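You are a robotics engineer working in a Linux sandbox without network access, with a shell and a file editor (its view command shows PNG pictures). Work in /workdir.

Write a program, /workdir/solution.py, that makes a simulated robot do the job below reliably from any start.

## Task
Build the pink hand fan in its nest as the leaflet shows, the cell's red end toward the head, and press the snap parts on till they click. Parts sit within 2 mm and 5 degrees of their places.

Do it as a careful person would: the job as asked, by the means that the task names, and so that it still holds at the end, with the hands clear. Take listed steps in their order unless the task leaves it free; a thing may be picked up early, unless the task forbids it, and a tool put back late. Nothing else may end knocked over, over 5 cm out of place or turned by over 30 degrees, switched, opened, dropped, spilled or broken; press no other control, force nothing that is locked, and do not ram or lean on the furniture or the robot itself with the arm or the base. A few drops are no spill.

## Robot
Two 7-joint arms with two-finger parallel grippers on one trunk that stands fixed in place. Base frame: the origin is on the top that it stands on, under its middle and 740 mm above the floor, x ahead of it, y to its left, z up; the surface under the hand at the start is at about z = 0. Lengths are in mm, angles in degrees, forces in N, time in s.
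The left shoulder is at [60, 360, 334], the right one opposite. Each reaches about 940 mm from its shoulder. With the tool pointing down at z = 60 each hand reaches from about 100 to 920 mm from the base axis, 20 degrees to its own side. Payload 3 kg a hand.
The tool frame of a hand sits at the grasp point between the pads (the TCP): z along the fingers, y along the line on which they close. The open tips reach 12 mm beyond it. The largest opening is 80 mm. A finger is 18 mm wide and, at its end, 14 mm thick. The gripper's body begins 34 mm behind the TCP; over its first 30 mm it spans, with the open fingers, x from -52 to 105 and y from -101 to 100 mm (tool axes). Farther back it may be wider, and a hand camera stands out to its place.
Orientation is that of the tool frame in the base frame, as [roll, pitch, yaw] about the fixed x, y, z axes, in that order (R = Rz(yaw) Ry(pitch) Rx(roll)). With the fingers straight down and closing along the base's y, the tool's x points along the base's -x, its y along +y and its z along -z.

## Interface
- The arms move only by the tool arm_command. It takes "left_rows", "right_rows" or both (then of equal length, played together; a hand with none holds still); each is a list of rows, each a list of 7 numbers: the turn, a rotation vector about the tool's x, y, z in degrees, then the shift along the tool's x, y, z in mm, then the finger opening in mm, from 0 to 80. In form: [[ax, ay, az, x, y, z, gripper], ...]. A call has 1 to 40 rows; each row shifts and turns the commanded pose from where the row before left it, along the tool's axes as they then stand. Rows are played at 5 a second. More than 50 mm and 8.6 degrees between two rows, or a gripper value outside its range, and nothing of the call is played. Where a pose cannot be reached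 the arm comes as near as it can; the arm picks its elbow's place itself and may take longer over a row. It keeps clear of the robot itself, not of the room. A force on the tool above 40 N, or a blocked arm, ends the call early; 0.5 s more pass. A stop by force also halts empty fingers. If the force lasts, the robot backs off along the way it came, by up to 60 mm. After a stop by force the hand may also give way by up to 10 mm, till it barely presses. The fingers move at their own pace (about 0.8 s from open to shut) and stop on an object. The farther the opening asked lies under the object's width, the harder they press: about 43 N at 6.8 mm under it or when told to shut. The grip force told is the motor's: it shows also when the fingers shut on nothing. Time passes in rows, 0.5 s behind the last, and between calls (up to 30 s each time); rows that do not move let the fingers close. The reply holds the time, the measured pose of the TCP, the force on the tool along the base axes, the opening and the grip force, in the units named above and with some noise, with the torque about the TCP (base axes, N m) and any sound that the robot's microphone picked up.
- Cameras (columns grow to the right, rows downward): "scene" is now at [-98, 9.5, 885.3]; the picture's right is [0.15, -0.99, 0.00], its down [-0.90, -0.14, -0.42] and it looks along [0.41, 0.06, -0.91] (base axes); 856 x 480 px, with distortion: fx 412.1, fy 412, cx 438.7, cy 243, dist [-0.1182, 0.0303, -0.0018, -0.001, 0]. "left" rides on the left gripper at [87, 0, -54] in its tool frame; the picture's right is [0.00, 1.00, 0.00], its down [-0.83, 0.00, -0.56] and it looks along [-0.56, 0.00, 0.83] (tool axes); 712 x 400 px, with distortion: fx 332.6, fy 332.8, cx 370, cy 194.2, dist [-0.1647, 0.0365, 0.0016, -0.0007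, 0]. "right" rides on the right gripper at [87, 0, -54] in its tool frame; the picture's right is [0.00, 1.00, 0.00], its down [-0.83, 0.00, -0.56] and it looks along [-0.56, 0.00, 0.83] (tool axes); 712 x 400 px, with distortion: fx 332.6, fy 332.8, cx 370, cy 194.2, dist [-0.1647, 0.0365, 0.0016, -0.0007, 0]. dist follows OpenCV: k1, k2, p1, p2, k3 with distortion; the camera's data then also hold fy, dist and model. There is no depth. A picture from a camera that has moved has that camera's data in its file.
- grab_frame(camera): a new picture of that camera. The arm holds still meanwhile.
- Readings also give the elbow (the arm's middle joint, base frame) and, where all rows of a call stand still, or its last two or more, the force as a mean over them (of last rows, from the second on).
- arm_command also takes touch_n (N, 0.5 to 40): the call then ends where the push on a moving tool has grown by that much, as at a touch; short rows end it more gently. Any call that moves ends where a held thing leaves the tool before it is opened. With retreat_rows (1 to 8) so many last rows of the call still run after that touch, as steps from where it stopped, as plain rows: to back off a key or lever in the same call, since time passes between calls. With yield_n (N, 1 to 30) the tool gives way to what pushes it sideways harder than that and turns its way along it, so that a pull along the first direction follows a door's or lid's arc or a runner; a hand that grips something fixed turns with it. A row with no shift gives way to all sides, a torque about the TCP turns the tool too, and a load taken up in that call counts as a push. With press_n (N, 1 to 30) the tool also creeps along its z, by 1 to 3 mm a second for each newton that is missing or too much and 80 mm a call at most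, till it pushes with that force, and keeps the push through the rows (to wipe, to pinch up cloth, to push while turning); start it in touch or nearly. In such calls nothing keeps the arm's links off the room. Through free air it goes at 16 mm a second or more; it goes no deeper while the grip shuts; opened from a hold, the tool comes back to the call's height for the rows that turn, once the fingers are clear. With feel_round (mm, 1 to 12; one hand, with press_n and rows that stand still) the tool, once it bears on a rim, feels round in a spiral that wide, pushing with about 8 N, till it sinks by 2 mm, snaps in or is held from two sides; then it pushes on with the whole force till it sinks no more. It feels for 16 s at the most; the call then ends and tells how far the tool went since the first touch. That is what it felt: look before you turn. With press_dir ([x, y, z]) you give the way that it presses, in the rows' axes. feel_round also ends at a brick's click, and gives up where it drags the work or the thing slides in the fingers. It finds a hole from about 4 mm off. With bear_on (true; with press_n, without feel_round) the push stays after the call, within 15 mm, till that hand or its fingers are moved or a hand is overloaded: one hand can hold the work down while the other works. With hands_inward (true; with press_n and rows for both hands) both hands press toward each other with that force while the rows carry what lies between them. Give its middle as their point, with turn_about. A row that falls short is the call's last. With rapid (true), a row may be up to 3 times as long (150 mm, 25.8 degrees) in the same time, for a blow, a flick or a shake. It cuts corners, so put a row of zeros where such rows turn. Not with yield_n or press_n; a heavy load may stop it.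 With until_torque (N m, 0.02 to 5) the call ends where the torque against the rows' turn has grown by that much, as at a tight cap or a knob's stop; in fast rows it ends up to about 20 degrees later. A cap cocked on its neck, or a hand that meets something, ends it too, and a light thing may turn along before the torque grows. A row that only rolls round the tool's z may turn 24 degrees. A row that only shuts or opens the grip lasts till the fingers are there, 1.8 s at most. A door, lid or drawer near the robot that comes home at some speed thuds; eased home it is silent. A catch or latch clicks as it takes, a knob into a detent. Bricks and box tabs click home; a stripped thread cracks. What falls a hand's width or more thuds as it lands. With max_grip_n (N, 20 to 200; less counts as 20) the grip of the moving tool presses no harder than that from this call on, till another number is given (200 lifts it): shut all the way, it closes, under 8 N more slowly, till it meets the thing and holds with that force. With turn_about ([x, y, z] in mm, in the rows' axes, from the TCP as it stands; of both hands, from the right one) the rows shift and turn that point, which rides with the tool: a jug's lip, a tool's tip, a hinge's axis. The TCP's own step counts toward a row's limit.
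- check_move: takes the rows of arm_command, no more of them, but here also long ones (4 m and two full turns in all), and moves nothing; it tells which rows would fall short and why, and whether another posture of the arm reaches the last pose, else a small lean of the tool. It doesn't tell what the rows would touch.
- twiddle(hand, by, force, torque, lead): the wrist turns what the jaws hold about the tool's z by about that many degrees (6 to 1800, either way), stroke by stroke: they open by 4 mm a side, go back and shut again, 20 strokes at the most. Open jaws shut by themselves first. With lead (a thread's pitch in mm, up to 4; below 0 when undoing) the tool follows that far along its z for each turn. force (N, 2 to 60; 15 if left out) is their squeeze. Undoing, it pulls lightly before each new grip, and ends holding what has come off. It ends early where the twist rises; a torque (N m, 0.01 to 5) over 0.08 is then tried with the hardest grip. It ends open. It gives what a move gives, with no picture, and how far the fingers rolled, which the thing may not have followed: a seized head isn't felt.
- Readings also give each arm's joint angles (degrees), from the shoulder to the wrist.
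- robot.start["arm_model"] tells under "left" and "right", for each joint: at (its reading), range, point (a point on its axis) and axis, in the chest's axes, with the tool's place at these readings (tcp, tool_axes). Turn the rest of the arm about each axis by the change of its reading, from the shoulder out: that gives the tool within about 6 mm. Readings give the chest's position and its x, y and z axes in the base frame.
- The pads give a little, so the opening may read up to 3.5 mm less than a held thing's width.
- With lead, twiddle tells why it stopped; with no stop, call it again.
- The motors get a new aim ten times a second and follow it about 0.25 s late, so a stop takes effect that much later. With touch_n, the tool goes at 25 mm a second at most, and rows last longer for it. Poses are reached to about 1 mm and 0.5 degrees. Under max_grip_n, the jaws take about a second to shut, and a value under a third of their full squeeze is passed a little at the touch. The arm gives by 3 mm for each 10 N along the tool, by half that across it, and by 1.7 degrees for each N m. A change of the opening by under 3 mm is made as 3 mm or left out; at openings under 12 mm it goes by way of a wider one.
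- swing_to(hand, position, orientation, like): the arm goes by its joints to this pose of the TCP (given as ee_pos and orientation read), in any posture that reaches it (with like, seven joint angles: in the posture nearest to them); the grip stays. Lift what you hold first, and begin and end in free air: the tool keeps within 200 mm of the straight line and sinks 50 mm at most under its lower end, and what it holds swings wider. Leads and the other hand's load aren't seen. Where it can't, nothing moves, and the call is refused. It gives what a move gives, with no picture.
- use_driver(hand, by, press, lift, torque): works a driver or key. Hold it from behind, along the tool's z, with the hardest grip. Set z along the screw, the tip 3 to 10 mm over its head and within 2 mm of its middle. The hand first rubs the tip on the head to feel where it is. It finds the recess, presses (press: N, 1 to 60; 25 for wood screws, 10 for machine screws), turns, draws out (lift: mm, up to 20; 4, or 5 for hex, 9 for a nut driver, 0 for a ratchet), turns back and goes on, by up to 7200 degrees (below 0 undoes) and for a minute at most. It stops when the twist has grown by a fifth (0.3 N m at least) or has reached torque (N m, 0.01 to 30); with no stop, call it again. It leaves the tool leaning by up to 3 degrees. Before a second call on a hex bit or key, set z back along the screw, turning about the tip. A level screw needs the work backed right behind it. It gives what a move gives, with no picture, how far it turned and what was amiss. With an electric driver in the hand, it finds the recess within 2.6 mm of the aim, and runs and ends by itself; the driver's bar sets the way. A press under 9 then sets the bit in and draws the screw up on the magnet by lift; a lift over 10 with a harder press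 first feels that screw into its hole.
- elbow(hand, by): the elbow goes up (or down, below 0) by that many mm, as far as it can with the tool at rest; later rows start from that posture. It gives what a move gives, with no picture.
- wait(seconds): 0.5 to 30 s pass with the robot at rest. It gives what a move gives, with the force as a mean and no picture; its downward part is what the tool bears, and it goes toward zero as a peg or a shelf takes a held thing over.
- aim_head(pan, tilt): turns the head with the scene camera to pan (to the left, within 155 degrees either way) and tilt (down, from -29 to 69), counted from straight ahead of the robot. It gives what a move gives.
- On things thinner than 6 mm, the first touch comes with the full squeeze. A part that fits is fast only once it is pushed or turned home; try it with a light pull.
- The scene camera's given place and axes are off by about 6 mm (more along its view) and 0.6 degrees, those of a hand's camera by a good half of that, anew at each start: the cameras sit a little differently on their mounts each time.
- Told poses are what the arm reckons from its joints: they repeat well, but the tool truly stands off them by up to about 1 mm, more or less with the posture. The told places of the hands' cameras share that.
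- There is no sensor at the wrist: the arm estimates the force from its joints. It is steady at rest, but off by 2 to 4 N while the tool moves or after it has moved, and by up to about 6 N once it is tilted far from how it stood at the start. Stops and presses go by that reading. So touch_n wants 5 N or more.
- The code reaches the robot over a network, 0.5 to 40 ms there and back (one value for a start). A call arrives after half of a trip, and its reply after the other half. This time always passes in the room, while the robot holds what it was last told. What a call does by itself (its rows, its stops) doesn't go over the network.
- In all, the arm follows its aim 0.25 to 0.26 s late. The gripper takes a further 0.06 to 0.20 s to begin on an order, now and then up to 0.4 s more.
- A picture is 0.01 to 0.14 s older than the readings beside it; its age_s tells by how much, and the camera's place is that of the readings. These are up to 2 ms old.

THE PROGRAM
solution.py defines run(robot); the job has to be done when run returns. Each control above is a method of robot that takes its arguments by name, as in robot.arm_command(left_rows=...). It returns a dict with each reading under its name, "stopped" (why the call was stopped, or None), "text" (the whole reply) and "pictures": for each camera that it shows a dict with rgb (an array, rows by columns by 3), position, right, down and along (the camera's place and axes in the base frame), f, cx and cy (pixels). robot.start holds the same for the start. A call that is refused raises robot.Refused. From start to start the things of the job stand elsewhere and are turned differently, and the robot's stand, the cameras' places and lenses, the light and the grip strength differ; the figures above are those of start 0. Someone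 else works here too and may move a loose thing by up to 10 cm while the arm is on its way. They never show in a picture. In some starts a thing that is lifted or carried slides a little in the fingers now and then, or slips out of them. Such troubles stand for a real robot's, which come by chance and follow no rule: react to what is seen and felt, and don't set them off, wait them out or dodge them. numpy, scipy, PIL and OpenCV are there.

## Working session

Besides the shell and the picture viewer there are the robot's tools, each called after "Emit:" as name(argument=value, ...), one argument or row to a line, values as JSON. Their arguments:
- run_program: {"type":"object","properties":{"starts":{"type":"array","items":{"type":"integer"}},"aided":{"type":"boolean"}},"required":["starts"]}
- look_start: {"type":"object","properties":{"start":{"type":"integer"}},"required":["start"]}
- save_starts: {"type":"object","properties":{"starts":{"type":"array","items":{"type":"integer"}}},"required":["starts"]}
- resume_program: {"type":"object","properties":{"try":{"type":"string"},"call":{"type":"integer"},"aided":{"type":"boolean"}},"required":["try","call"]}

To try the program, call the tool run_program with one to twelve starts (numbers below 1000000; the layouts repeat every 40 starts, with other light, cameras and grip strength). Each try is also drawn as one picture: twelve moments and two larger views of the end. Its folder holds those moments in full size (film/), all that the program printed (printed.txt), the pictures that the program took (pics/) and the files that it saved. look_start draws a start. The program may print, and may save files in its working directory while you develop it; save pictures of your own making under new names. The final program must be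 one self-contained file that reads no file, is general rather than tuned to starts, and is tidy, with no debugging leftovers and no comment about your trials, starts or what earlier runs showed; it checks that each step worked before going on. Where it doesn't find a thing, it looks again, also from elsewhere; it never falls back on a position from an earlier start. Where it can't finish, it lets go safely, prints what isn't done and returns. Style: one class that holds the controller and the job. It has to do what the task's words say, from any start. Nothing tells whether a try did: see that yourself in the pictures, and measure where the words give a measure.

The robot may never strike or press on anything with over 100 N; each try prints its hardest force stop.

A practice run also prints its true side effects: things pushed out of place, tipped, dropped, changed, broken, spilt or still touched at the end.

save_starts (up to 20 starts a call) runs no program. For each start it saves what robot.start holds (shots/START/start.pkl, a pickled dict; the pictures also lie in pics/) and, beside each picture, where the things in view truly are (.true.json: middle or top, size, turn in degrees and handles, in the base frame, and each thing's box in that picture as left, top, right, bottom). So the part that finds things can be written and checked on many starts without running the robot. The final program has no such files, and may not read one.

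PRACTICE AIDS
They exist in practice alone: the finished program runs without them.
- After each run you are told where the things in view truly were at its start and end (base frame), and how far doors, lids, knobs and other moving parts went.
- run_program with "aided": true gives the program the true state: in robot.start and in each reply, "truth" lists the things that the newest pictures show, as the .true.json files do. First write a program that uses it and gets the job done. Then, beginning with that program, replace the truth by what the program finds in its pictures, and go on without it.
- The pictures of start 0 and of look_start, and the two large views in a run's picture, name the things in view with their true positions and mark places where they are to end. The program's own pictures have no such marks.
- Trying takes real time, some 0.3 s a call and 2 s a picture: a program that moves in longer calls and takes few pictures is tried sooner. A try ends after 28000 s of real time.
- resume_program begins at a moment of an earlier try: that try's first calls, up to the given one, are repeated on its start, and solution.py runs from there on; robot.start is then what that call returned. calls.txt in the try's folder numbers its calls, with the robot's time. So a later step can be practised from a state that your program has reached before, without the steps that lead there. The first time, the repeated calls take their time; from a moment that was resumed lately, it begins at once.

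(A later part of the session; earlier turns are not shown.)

```bash
cd /workdir
head -30 runs/022_start50/log.txt | cut -c1-220; echo; cat runs/022_start41/log.txt | cut -c1-200; for s in 40 44 49 53; do echo "-- $s"; grep -B4 -A2 "STOP" runs/022_start$s/log.txt | cut -c1-210; done
```

```text
  swing left [258.  57. 163.] [ 89. -15. -36. 162. -17.  31.  99.] [-45.  -3.  23. -21.   3.  26. -42.] stopped (left hand): the force on the tool passed its limit at 61 N (the readings are from after the stop); the comm
  STOP 3 swing_to stopped (left hand): the force on the tool passed its limit at 61 N (the readings are from after the stop); the commanded pose is now the measured one
  swing left [251.  84. 163.] [ 96. -23. -47. 166. -31.  35.  77.] [-47.   4.  32. -24.  15.  23. -18.] stopped (left hand): the force on the tool passed its limit at 55 N (the readings are from after the stop); the comm
  STOP 4 swing_to stopped (left hand): the force on the tool passed its limit at 55 N (the readings are from after the stop); the commanded pose is now the measured one
  swing left [258. 110. 163.] [102. -35. -62. 167. -49.  43.  55.] [-49.  14.  43. -23.  30.  15.   6.] stopped (left hand): the force on the tool passed its limit at 46 N (the readings are from after the stop); the comm
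  STOP 5 swing_to stopped (left hand): the force on the tool passed its limit at 46 N (the readings are from after the stop); the commanded pose is now the measured one
  swing left [370.  89.  92.] [ 42.   7.  -1. 154.   0.  19. -49.] [ 11. -27. -17. -12. -19.  41. 105.] stopped (left hand): the force on the tool passed its limit at 49 N (the readings are from after the stop); the comm
  STOP 6 swing_to stopped (left hand): the force on the tool passed its limit at 49 N (the readings are from after the stop); the commanded pose is now the measured one
  swing left [365.  86.  92.] [ 45.   7.  -3. 154.   1.  19.  11.] [  7. -26. -14. -13. -19.  41.  44.] stopped (left hand): the force on the tool passed its limit at 52 N (the readings are from after the stop); the comm
  STOP 7 swing_to stopped (left hand): the force on the tool passed its limit at 52 N (the readings are from after the stop); the commanded pose is now the measured one
  swing left [367.  88.  92.] [ 43.   7.  -2. 154.   1.  19. -19.] [  9. -26. -16. -13. -19.  42.  72.] stopped (left hand): the force on the tool passed its limit at 49 N (the readings are from after the stop); the comm
  STOP 8 swing_to stopped (left hand): the force on the tool passed its limit at 49 N (the readings are from after the stop); the commanded pose is now the measured one
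  swing left [230.  89.  92.] [128. -11. -81. 168. -39.  18.  -5.] [-72.  -7.  61. -28.  21.  44.  57.] stopped (left hand): the force on the tool passed its limit at 65 N (the readings are from after the stop); the comm
  STOP 9 swing_to stopped (left hand): the force on the tool passed its limit at 65 N (the readings are from after the stop); the commanded pose is now the measured one
  swing left [227.  89.  92.] [129. -12. -82. 168. -42.  18.  27.] [-72.  -6.  62. -28.  22.  43.  25.] stopped (left hand): the force on the tool passed its limit at 47 N (the readings are from after the stop); the comm
  STOP 10 swing_to stopped (left hand): the force on the tool passed its limit at 47 N (the readings are from after the stop); the commanded pose is now the measured one
  swing left [233.  89.  92.] [128. -10. -81. 168. -37.  17. -37.] [-70.  -8.  60. -28.  17.  45.  86.] stopped (left hand): the force on the tool passed its limit at 46 N (the readings are from after the stop); the comm
  STOP 11 swing_to stopped (left hand): the force on the tool passed its limit at 46 N (the readings are from after the stop); the commanded pose is now the measured one
  swing left [230.  78.  92.] [ 131.   -8.  -80.  167.  -29.   16. -191.] [-32.  -5.  26. -12.   3.  22. 105.] stopped (left hand): the force on the tool passed its limit at 41 N (the readings are from after the stop); t
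  STOP 12 swing_to stopped (left hand): the force on the tool passed its limit at 41 N (the readings are from after the stop); the commanded pose is now the measured one
  swing left [233.  79.  92.] [ 132.   -8.  -82.  167.  -30.   16. -161.] [-27.  -5.  23. -11.   3.  19.  61.] stopped (left hand): the force on the tool passed its limit at 55 N (the readings are from after the stop); t
  STOP 13 swing_to stopped (left hand): the force on the tool passed its limit at 55 N (the readings are from after the stop); the commanded pose is now the measured one
  REFUSED swing_to left [227.  79.  92.] [99, -21, -52, 154, -29, 44, -98] [137, -27, -94, 163, -64, 30, -197] it found no way there; nothing
  swing left [287.  69. 149.] [ 118.  -24.  -73.  159.  -47.   37. -147.] [-13.   1.  14.  -3.  11.   1.  34.] stopped (left hand): the force on the tool passed its limit at 53 N (the readings are from after the stop); t
  STOP 15 swing_to stopped (left hand): the force on the tool passed its limit at 53 N (the readings are from after the stop); the commanded pose is now the measured one
  swing left [365.  81.  92.] [ 41.   8.   2. 154.  -1.  19.  73.] [ 29. -10. -29.   1. -10.   5. -50.] stopped (left hand): the force on the tool passed its limit at 45 N (the readings are from after the stop); the comm
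  STOP 16 swing_to stopped (left hand): the force on the tool passed its limit at 45 N (the readings are from after the stop); the commanded pose is now the measured one
  swing left [367.  79.  92.] [ 41.   8.   2. 153.  -1.  19. 103.] [ 27.  -9. -27.  -1. -10.   7. -54.] stopped (left hand): the force on the tool passed its limit at 61 N (the readings are from after the stop); the comm
  STOP 17 swing_to stopped (left hand): the force on the tool passed its limit at 61 N (the readings are from after the stop); the commanded pose is now the measured one
  swing left [370.  78.  92.] [104.  17. -55. 151.  35.  24. 107.] [-36. -17.  31.   0. -42.   4. -49.] stopped (left hand): the force on the tool passed its limit at 51 N (the readings are from after the stop); the comm

  route left [334. 434. 105.] 3 0 0.4
calib left [ 82.3   -1.66 -48.96 -27.06 -26.63  86.83] [412.57 429.82  -0.07] [0.96 1.   1.14] 39.0
  route left [347. 360. 670.] None 0 0.2
Stopped: an arm finds no way to its parking place. Not fitted: back shell, motor, clamp ring, rotor, front guard, badge, cell, switch board, handle shell, push button.
  route left [347. 360. 670.] None 0 0.2
real 34 cpu 6
-- 40
===== rotor 170 252.0
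 grip rotor ('left', 108, 'direct', 40, -69, 0, '', [66, 43, 0, 95, 0, 42, -3]) 0.9
 fit rotor [ 338.27 -265.06    0.  ] 51 tilt 0 0.82 166
 grip rotor ('left', 62, 'direct', 40, -69, 0, '', [66, 43, 0, 94, 0, 42, -3]) 1.0
  STOP 181 arm_command stopped in row 4 (left hand): the force on the tool passed its limit at 40 N (the readings are from after the stop); the commanded pose is now the measured one
 gripped [-0.02  0.01  0.12 -0.1 ] ('TRUE', [0.4, -0.3, 12.8], 0, 1)
 take True 186 24.8 42.9
 slide True [-0.  0. -0.] [0.68 0.68 0.68 0.68] ('TRUE', [0.7, -0.3, 12.8], 0, 1)
 fan [ 0.04 -0.05  0.09 -0.05] [0.59 0.77 0.33]
 lower 0.9 [[0.0, -0.2, -0.4], [0.0, -0.9, 0.7], [-0.2, -1.0, 3.9]] [-0.1  2.3  0.9] 194
  STOP 201 arm_command stopped in row 1 (left hand): the force on the tool passed its limit at 55 N (the readings are from after the stop); the commanded pose is now the measured one
 press True 0.9/2 0.8/4 0.7/7 0.6/12 0.6/15 0.5/18 -0.2/-1 -0.2/-1 [ 0.31 -0.82]
 insert True ([364.0, 80.0, 37.0], [30.0, 44.0], 90.0, 0)
-- 44
 gripped [-0.02  0.19 -0.01 -0.  ] ('TRUE', [0.2, -0.3, 6.0], 0, -60)
 take True 133 22.7 37.4
 slide True [ 0. -0.  0.] [0.64 0.64 0.64 0.64] ('TRUE', [-0.1, -0.4, 6.7], 0, -60)
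 fan [0.09 0.25 0.18 0.01] [-0.41  0.41  0.26]
  STOP 141 arm_command stopped in row 10 (left hand): the force on the tool passed its limit at 40 N (the readings are from after the stop); the commanded pose is now the measured one
 lower -0.8 [[-0.0, 0.6, -0.2], [0.1, -0.1, -0.2], [-0.1, -0.1, 2.2]] [ 0.   0.9 -0.7] 141
 press False -0.9/2 -0.9/5 -1.0/8 -1.0/14 -0.9/0 [ 0.18 -0.36]
--
 grip handle shell ('right', 572, 'aside', 49, -139, 16, '', [58, 28, 31, 132, 4, 25, -137]) 6.1
 fit handle shell [ 27.55 177.02  -0.01] -139 tilt 0 0.5 40
 fit handle shell [ 43.8  191.12  -0.01] 41 tilt 0 0.86 51
 grip handle shell ('right', 562, 'aside', 49, -139, 16, '', [61, 27, 29, 132, 7, 25, -139]) 6.0
  STOP 385 arm_command stopped in row 4 (right hand): the held thing left the tool; the commanded pose is now the measured one
 take False 387 0.0 26.4
 grip handle shell ('right', 544, 'aside', 49, -139, 12, '', [55, 32, 34, 128, -60, 30, -83]) 5.4
-- 49
 gripped [-0.26  0.01  0.37 -0.  ] ('TRUE', [0.6, -0.2, 5.9], 0, -32)
 take True 101 22.6 41.0
 slide True [0. 0. 0.] [0.73 0.73 0.73 0.73] ('TRUE', [0.8, -0.4, 6.2], 0, -32)
 fan [ 0.09  0.21  0.16 -0.03] [0.29 0.51 0.28]
  STOP 109 arm_command stopped in row 10 (right hand): the force on the tool passed its limit at 40 N (the readings are from after the stop); the commanded pose is now the measured one
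 lower -0.8 [[-0.3, -0.4, -0.5], [-0.1, 0.2, 0.1], [0.1, -0.1, 2.2]] [-0.2  0.9  2.4] 109
 press False -0.8/5 -0.9/7 -0.9/9 -0.9/13 -0.9/15 -1.0/4 [ 0.03 -0.25]
--
 lower 7.0 [[-0.1, -0.5, 0.1], [-0.4, 0.4, -0.5], [-0.2, 0.1, 10.0]] [ 0.1 -1.   1.1] 358
 slide True [0.1  1.45 0.  ] [0.34 0.68 0.68 0.69] ('TRUE', [3.9, 0.4, 6.7], 1, 1)
 fan [ 0.11  0.1   0.16 -0.04] [-0.12 -0.71 -0.24]
 lower 6.9 [[0.3, -0.4, 0.2], [0.2, 0.0, -0.3], [0.1, 0.1, 9.9]] [ 0.4 -1.9 -0.1] 367
  STOP 368 arm_command stopped in row 3 (left hand): it sank and bears again, or is held from two sides; the commanded pose is now the measured one
  FEEL stopped in row 3 (left hand): it sank and bears again, or is held from two sides; the commanded pose is now the measured one
 press False 1.4/3 1.4/6 1.3/9 1.3/14 1.3/17 1.4/4 [-1.47  0.01]
-- 53
 grip cell ('right', 27, 'aside', 33, 100, 1, '', [54, 14, 2, 148, 1, 17, -45]) 0.1
 take True 56 16.6 38.7
 handy? cell [388. -96.] 45 ('right', 31, np.True_)
  swing right [388. -95.  69.] [ 37.  13.   1. 152.  -1.  15.  -5.] [  7.   0.   1.  -2.   1.   1. -19.] stopped (right hand): the held thing left the tool; the commanded pose is now the measured one
  STOP 57 swing_to stopped (right hand): the held thing left the tool; the commanded pose is now the measured one
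 aside cell False [355.05 -41.99  71.32]
 grip cell ('right', 29, 'aside', 33, 71, 0, '', [45, 13, 1, 153, -1, 14, -25]) 1.8
--
 take True 212 24.0 39.2
 slide True [ 0.  0. -0.] [0.72 0.72 0.72 0.72] ('TRUE', [-0.6, 0.1, 13.5], 0, 0)
 fan [-0.1   0.06 -0.03 -0.05] [0.51 0.78 0.45]
 lower 1.0 [[0.2, 0.0, -0.2], [-0.1, 0.2, 0.3], [0.3, 0.2, 4.0]] [-0.2  0.   1.7] 221
  STOP 230 arm_command stopped in row 1 (right hand): the force on the tool passed its limit at 46 N (the readings are from after the stop); the commanded pose is now the measured one
 press True 1.0/4 0.9/6 0.9/8 0.8/12 0.7/15 0.7/18 0.8/20 0.4/21 -0.6/2 -0.6/1 [0.59 0.62]
 insert True ([413.0, 30.0, 37.0], [30.0, 44.0], -89.0, 0)
```

View /workdir/runs/022_start50/film.png

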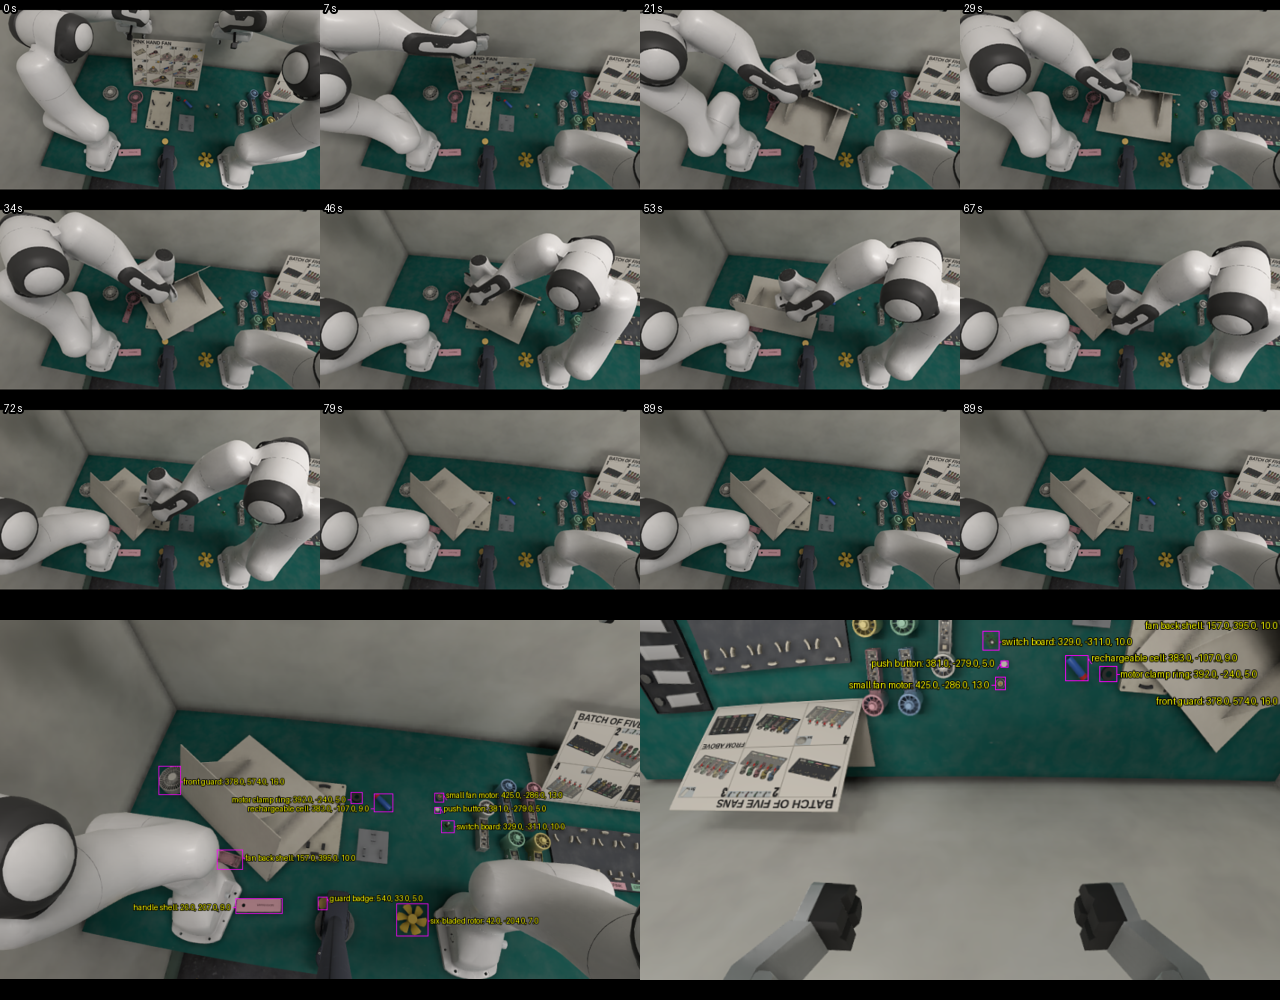

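```bash
cd /workdir; wc -l dev/src/*; ls runs | tail -30
```

```text
   16 dev/src/00_head.py
   76 dev/src/10_geom.py
  124 dev/src/20_arm.py
  193 dev/src/30_edges.py
  143 dev/src/40_parts.py
  122 dev/src/50_maps.py
  238 dev/src/60_class.py
  179 dev/src/70_calib.py
  418 dev/src/80_job.py
 1509 total
015_start7
016_start25
017_start28
018_start14
018_start17
018_start20
018_start21
018_start25
018_start28
018_start32
018_start33
018_start35
018_start37
018_start6
018_start7
019_start38
020_start38
021_start6
022_start40
022_start41
022_start42
022_start43
022_start44
022_start45
022_start48
022_start49
022_start50
022_start51
022_start52
022_start53
```

```bash
cd /workdir/dev/src; cat 00_head* 10_geom* 20_arm*
```

```text
"""Builds the pink hand fan in its nest.

Lengths are in mm, angles in degrees, forces in N. A pose is a 4 x 4 matrix.
"""
from itertools import islice, product
from types import SimpleNamespace

import cv2
import numpy as np
from numpy.linalg import inv, norm
from scipy.ndimage import gaussian_filter1d
from scipy.sparse.csgraph import dijkstra
from scipy.spatial import ConvexHull
from scipy.spatial.distance import cdist
from scipy.spatial.transform import Rotation


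# ---------------------------------------------------------------- geometry

def spin(axis, angle):
    """Rotation matrices about the x (0), y (1) or z (2) axis for an array of angles."""
    angle = np.radians(angle)
    i, j = (axis + 1) % 3, (axis + 2) % 3
    matrix = np.zeros(np.shape(angle) + (3, 3))
    matrix[..., axis, axis] = 1
    matrix[..., i, i] = matrix[..., j, j] = np.cos(angle)
    matrix[..., j, i] = np.sin(angle)
    matrix[..., i, j] = -np.sin(angle)
    return matrix


def pose_of(position, rotation):
    pose = np.eye(4)
    pose[:3, :3], pose[:3, 3] = rotation, position
    return pose


def shift(x=0.0, y=0.0, z=0.0, yaw=0.0):
    return pose_of((x, y, z), spin(2, yaw))


def turn(axis, angle):
    return pose_of((0, 0, 0), spin(axis, angle))


def nudge(six):
    """The pose for a shift and a rotation vector."""
    return pose_of(six[:3], cv2.Rodrigues(np.radians(six[3:6]))[0])


def turn_vector(pose):
    return Rotation.from_matrix(pose[:3, :3]).as_rotvec(degrees=True)


def placed(pose, points):
    return np.asarray(points, float) @ pose[:3, :3].T + pose[:3, 3]


def yaw_of(pose):
    return np.degrees(np.arctan2(pose[1, 0], pose[0, 0]))


def tilt_of(pose):
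    return np.degrees(np.arccos(np.clip(pose[2, 2], -1, 1)))


def wrapped(angle, period=360):
    return (angle + period / 2) % period - period / 2


def unit(vectors):
    return vectors / norm(vectors, axis=-1, keepdims=True)


def circle(radius, x=0.0, y=0.0):
    angles = np.linspace(0, 2 * np.pi, max(16, int(12 + 1.5 * radius)), endpoint=False)
    return np.c_[x + radius * np.cos(angles), y + radius * np.sin(angles)]


def oblong(x0, x1, y0, y1):
    return np.array([[x0, y0], [x1, y0], [x1, y1], [x0, y1]], float)


def level(outline, height):
    return np.c_[outline, np.full(len(outline), height)]


def sector(inner, outer, start, end):
    angles = np.radians(np.linspace(start, end, 9))
    arc = np.c_[np.cos(angles), np.sin(angles)]
    return np.r_[outer * arc, inner * arc[::-1]]


# ---------------------------------------------------------------- the arms

SIDES = ("left", "right")
SHOULDER = {"left": np.array([60.0, 360, 334]), "right": np.array([60.0, -360, 334])}
SENSE = {"left": np.array([-1.0, 1, -1, 1, -1, 1, -1]), "right": np.ones(7)}
LINKS = np.array([[0, 0, 0], [0, 0, 0], [82.5, 0, 316], [-82.5, 0, 384], [0, 0, 0], [-88, 0, 0], [0, 0, 207]])
LOWEST = np.array([-164.0, -99, -164, 6, -164, -33, -209])
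HIGHEST = np.array([164.0, 99, 164, 174, 164, 179, 119])
PARKED = np.array([0.0, -35, 0, 100, 0, 115, 0])
DOWN = turn(1, 180)         # fingers down, hand camera on the side of -x
TIP = 12.2                  # from the TCP to the fingertips
EYE = np.array([87.0, 0, -54])
GAZE = np.array([-0.562, 0, 0.827])


def link_frames(side, joints):
    """Origin and axes of the seven links and of the tool, for an array of postures."""
    joints = np.asarray(joints, float) * SENSE[side]
    origin, axes, frames = SHOULDER[side] + 0 * joints[..., :3], np.eye(3), []
    for i, link in enumerate(LINKS):
        axes = axes @ spin(2 - i % 2, joints[..., i])
        frames.append((origin, axes))
        origin = origin + axes @ link
    return frames + [(origin, axes)]


def tool_at(side, joints):
    return pose_of(*link_frames(side, joints)[7])


def postures(side, pose, margin=4.0):
    """All postures that reach a pose, found in closed form for a row of angles of the last joint."""
    q7 = np.arange(LOWEST[6], HIGHEST[6], 2.0) * SENSE[side][6]
    hand = pose[:3, :3] @ spin(2, -q7)
    wrist = pose[:3, 3] - LINKS[6, 2] * pose[:3, 2] - LINKS[5, 0] * hand[:, :, 0]
    back = np.einsum("nji,nj->ni", hand, SHOULDER[side] - wrist)
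    upper, lower = norm(LINKS[2]), norm(LINKS[3])
    crook = np.arcsin(LINKS[2, 0] / upper) - np.arcsin(LINKS[3, 0] / lower)
    found = []
    with np.errstate(invalid="ignore"):
        q4 = np.degrees(np.arccos(((back ** 2).sum(1) - upper ** 2 - lower ** 2) / (2 * upper * lower)) + crook)
        span = -(spin(1, -q4) @ LINKS[2] + LINKS[3])
        roll = np.degrees(np.arcsin(-back[:, 1] / span[:, 0]))
    for q5 in (roll, wrapped(180 - roll)):
        q6 = np.arctan2(span[:, 0] * np.cos(np.radians(q5)), span[:, 2]) - np.arctan2(back[:, 0], back[:, 2])
        q6 = wrapped(np.degrees(q6) - 90) + 90
        arm = hand @ spin(1, -q6) @ spin(2, -q5) @ spin(1, -q4)
        for sign in (1, -1):
            q1 = np.arctan2(sign * arm[:, 1, 2], sign * arm[:, 0, 2])
            q2 = sign * np.arccos(np.clip(arm[:, 2, 2], -1, 1))
            q3 = np.arctan2(sign * arm[:, 2, 1], -sign * arm[:, 2, 0])
            found.append(np.c_[np.degrees(np.c_[q1, q2, q3]), q4, q5, q6, q7] * SENSE[side])
    found = np.concatenate(found)
    return found[((found > LOWEST + margin) & (found < HIGHEST - margin)).all(1)]


def strain(joints):
    """How awkward postures are: near a limit, with the elbow swung aside or with the wrist turned over."""
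    room = np.minimum(joints - LOWEST, HIGHEST - joints)
    swivel = np.abs(joints[..., 2]) * (0.3 + np.abs(joints[..., 1]) / 60)
    return 4 * np.clip(12 - room, 0, None).sum(-1) + swivel + 0.5 * np.abs(joints[..., 4])


def balls(xs, ys, zs, radius):
    return np.array([[x, y, z, radius] for x in xs for y in ys for z in zs], float)


def finger_balls(opening):
    """The fingers as balls (x, y, z, radius) in the tool frame."""
    half = opening / 2
    one = np.r_[balls((-6, 0, 6), (half + 3, half + 11), (TIP - 3, 0), 3), balls((-4, 4), (half + 17,), (-14,), 7),
                balls((-4, 4), (half + 30,), (-30,), 9)]
    return np.r_[one, one * (1, -1, 1, 1)]


# The gripper's body, the block at its back, the hand camera on its stalk, and the wrist.
HAND_BALLS = np.r_[balls((-9, 9), np.linspace(-92, 92, 11), (-45,), 11), balls((0,), np.linspace(-74, 74, 7), (-72,), 31),
                   balls((0,), (-84, 84), (-112,), 20), balls((-50.5,), (-16.5, 16.5), (-46.5, -79.5), 2),
                   balls((-35,), (0,), (-63,), 17), balls((93.5,), (-12, 12), (-50.5,), 2), balls((107,), (-12, 12), (-68,), 2),
                   balls((89,), (0,), (-68,), 17), balls((58,), (0,), (-80,), 14),
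                   balls((0,), (0,), (-125, -165, -205, -245), 52)]


def arm_balls(side, joints, in_tool):
    """The arm from the elbow on, and the given balls of the tool frame, for an array of postures."""
    frames = link_frames(side, joints)
    elbow, wrist, (tcp, axes) = frames[3][0], frames[5][0], frames[7]
    across = 45 * frames[4][1][..., 1]
    links = [elbow + share * (wrist - elbow) for share in np.linspace(0, 1, 7)] + [wrist + across, wrist - across]
    centres = np.concatenate([np.stack(links, -2), tcp[..., None, :] + in_tool[:, :3] @ axes.swapaxes(-1, -2)], -2)
    return centres, np.r_[85, np.full(8, 65), in_tool[:, 3]]


def clearance(centres, radii, bodies):
    """The gap from each ball to the nearest of some convex bodies, up to 40 mm."""
    gap = np.full(centres.shape[:-1], 40.0)
    reach = np.broadcast_to(radii, gap.shape)
    for body in bodies:
        near = centres[..., 2] - reach < body.corners[:, 2].max() + 40
        distance = (centres[near] @ body.planes[:, :3].T + body.planes[:, 3]).max(1)
        gap[near] = np.minimum(gap[near], distance - reach[near])
    return gap


def way_stations(side, start, goal):
    """Postures through which an arm may go from one to another: raised ones on the way, and drawn-in ones."""
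    stations, ends = [], [tool_at(side, start)[:3, 3], tool_at(side, goal)[:3, 3]]
    for share in (0, 0.25, 0.5, 0.75, 1):
        between = start + share * (goal - start)
        for rise in (0, 40, 100, 220):
            position = ends[0] + share * (ends[1] - ends[0]) + (0, 0, rise)
            found = postures(side, pose_of(position, tool_at(side, between)[:3, :3]))
            if len(found):
                stations.append(found[np.abs(found - between).sum(1).argmin()])
    shapes = [PARKED, PARKED + (0, 0, 0, 25, 0, -35, 0)]
    for radius, height in ((330, 130), (360, 240), (400, 380), (520, 150), (520, 380)):
        found = postures(side, shift(*SHOULDER[side][:2]) @ shift(radius, 0, height) @ DOWN)
        shapes.append(found[strain(found).argmin()])
    for shape in shapes:
        for q1 in (start[0] + start[2], goal[0] + goal[2], (start[0] + start[2] + goal[0] + goal[2]) / 2, 0):
            stations += [np.r_[np.clip(q1, -150, 150), shape[1:6], q7] for q7 in (start[6], goal[6])]
    return np.array(stations)
```

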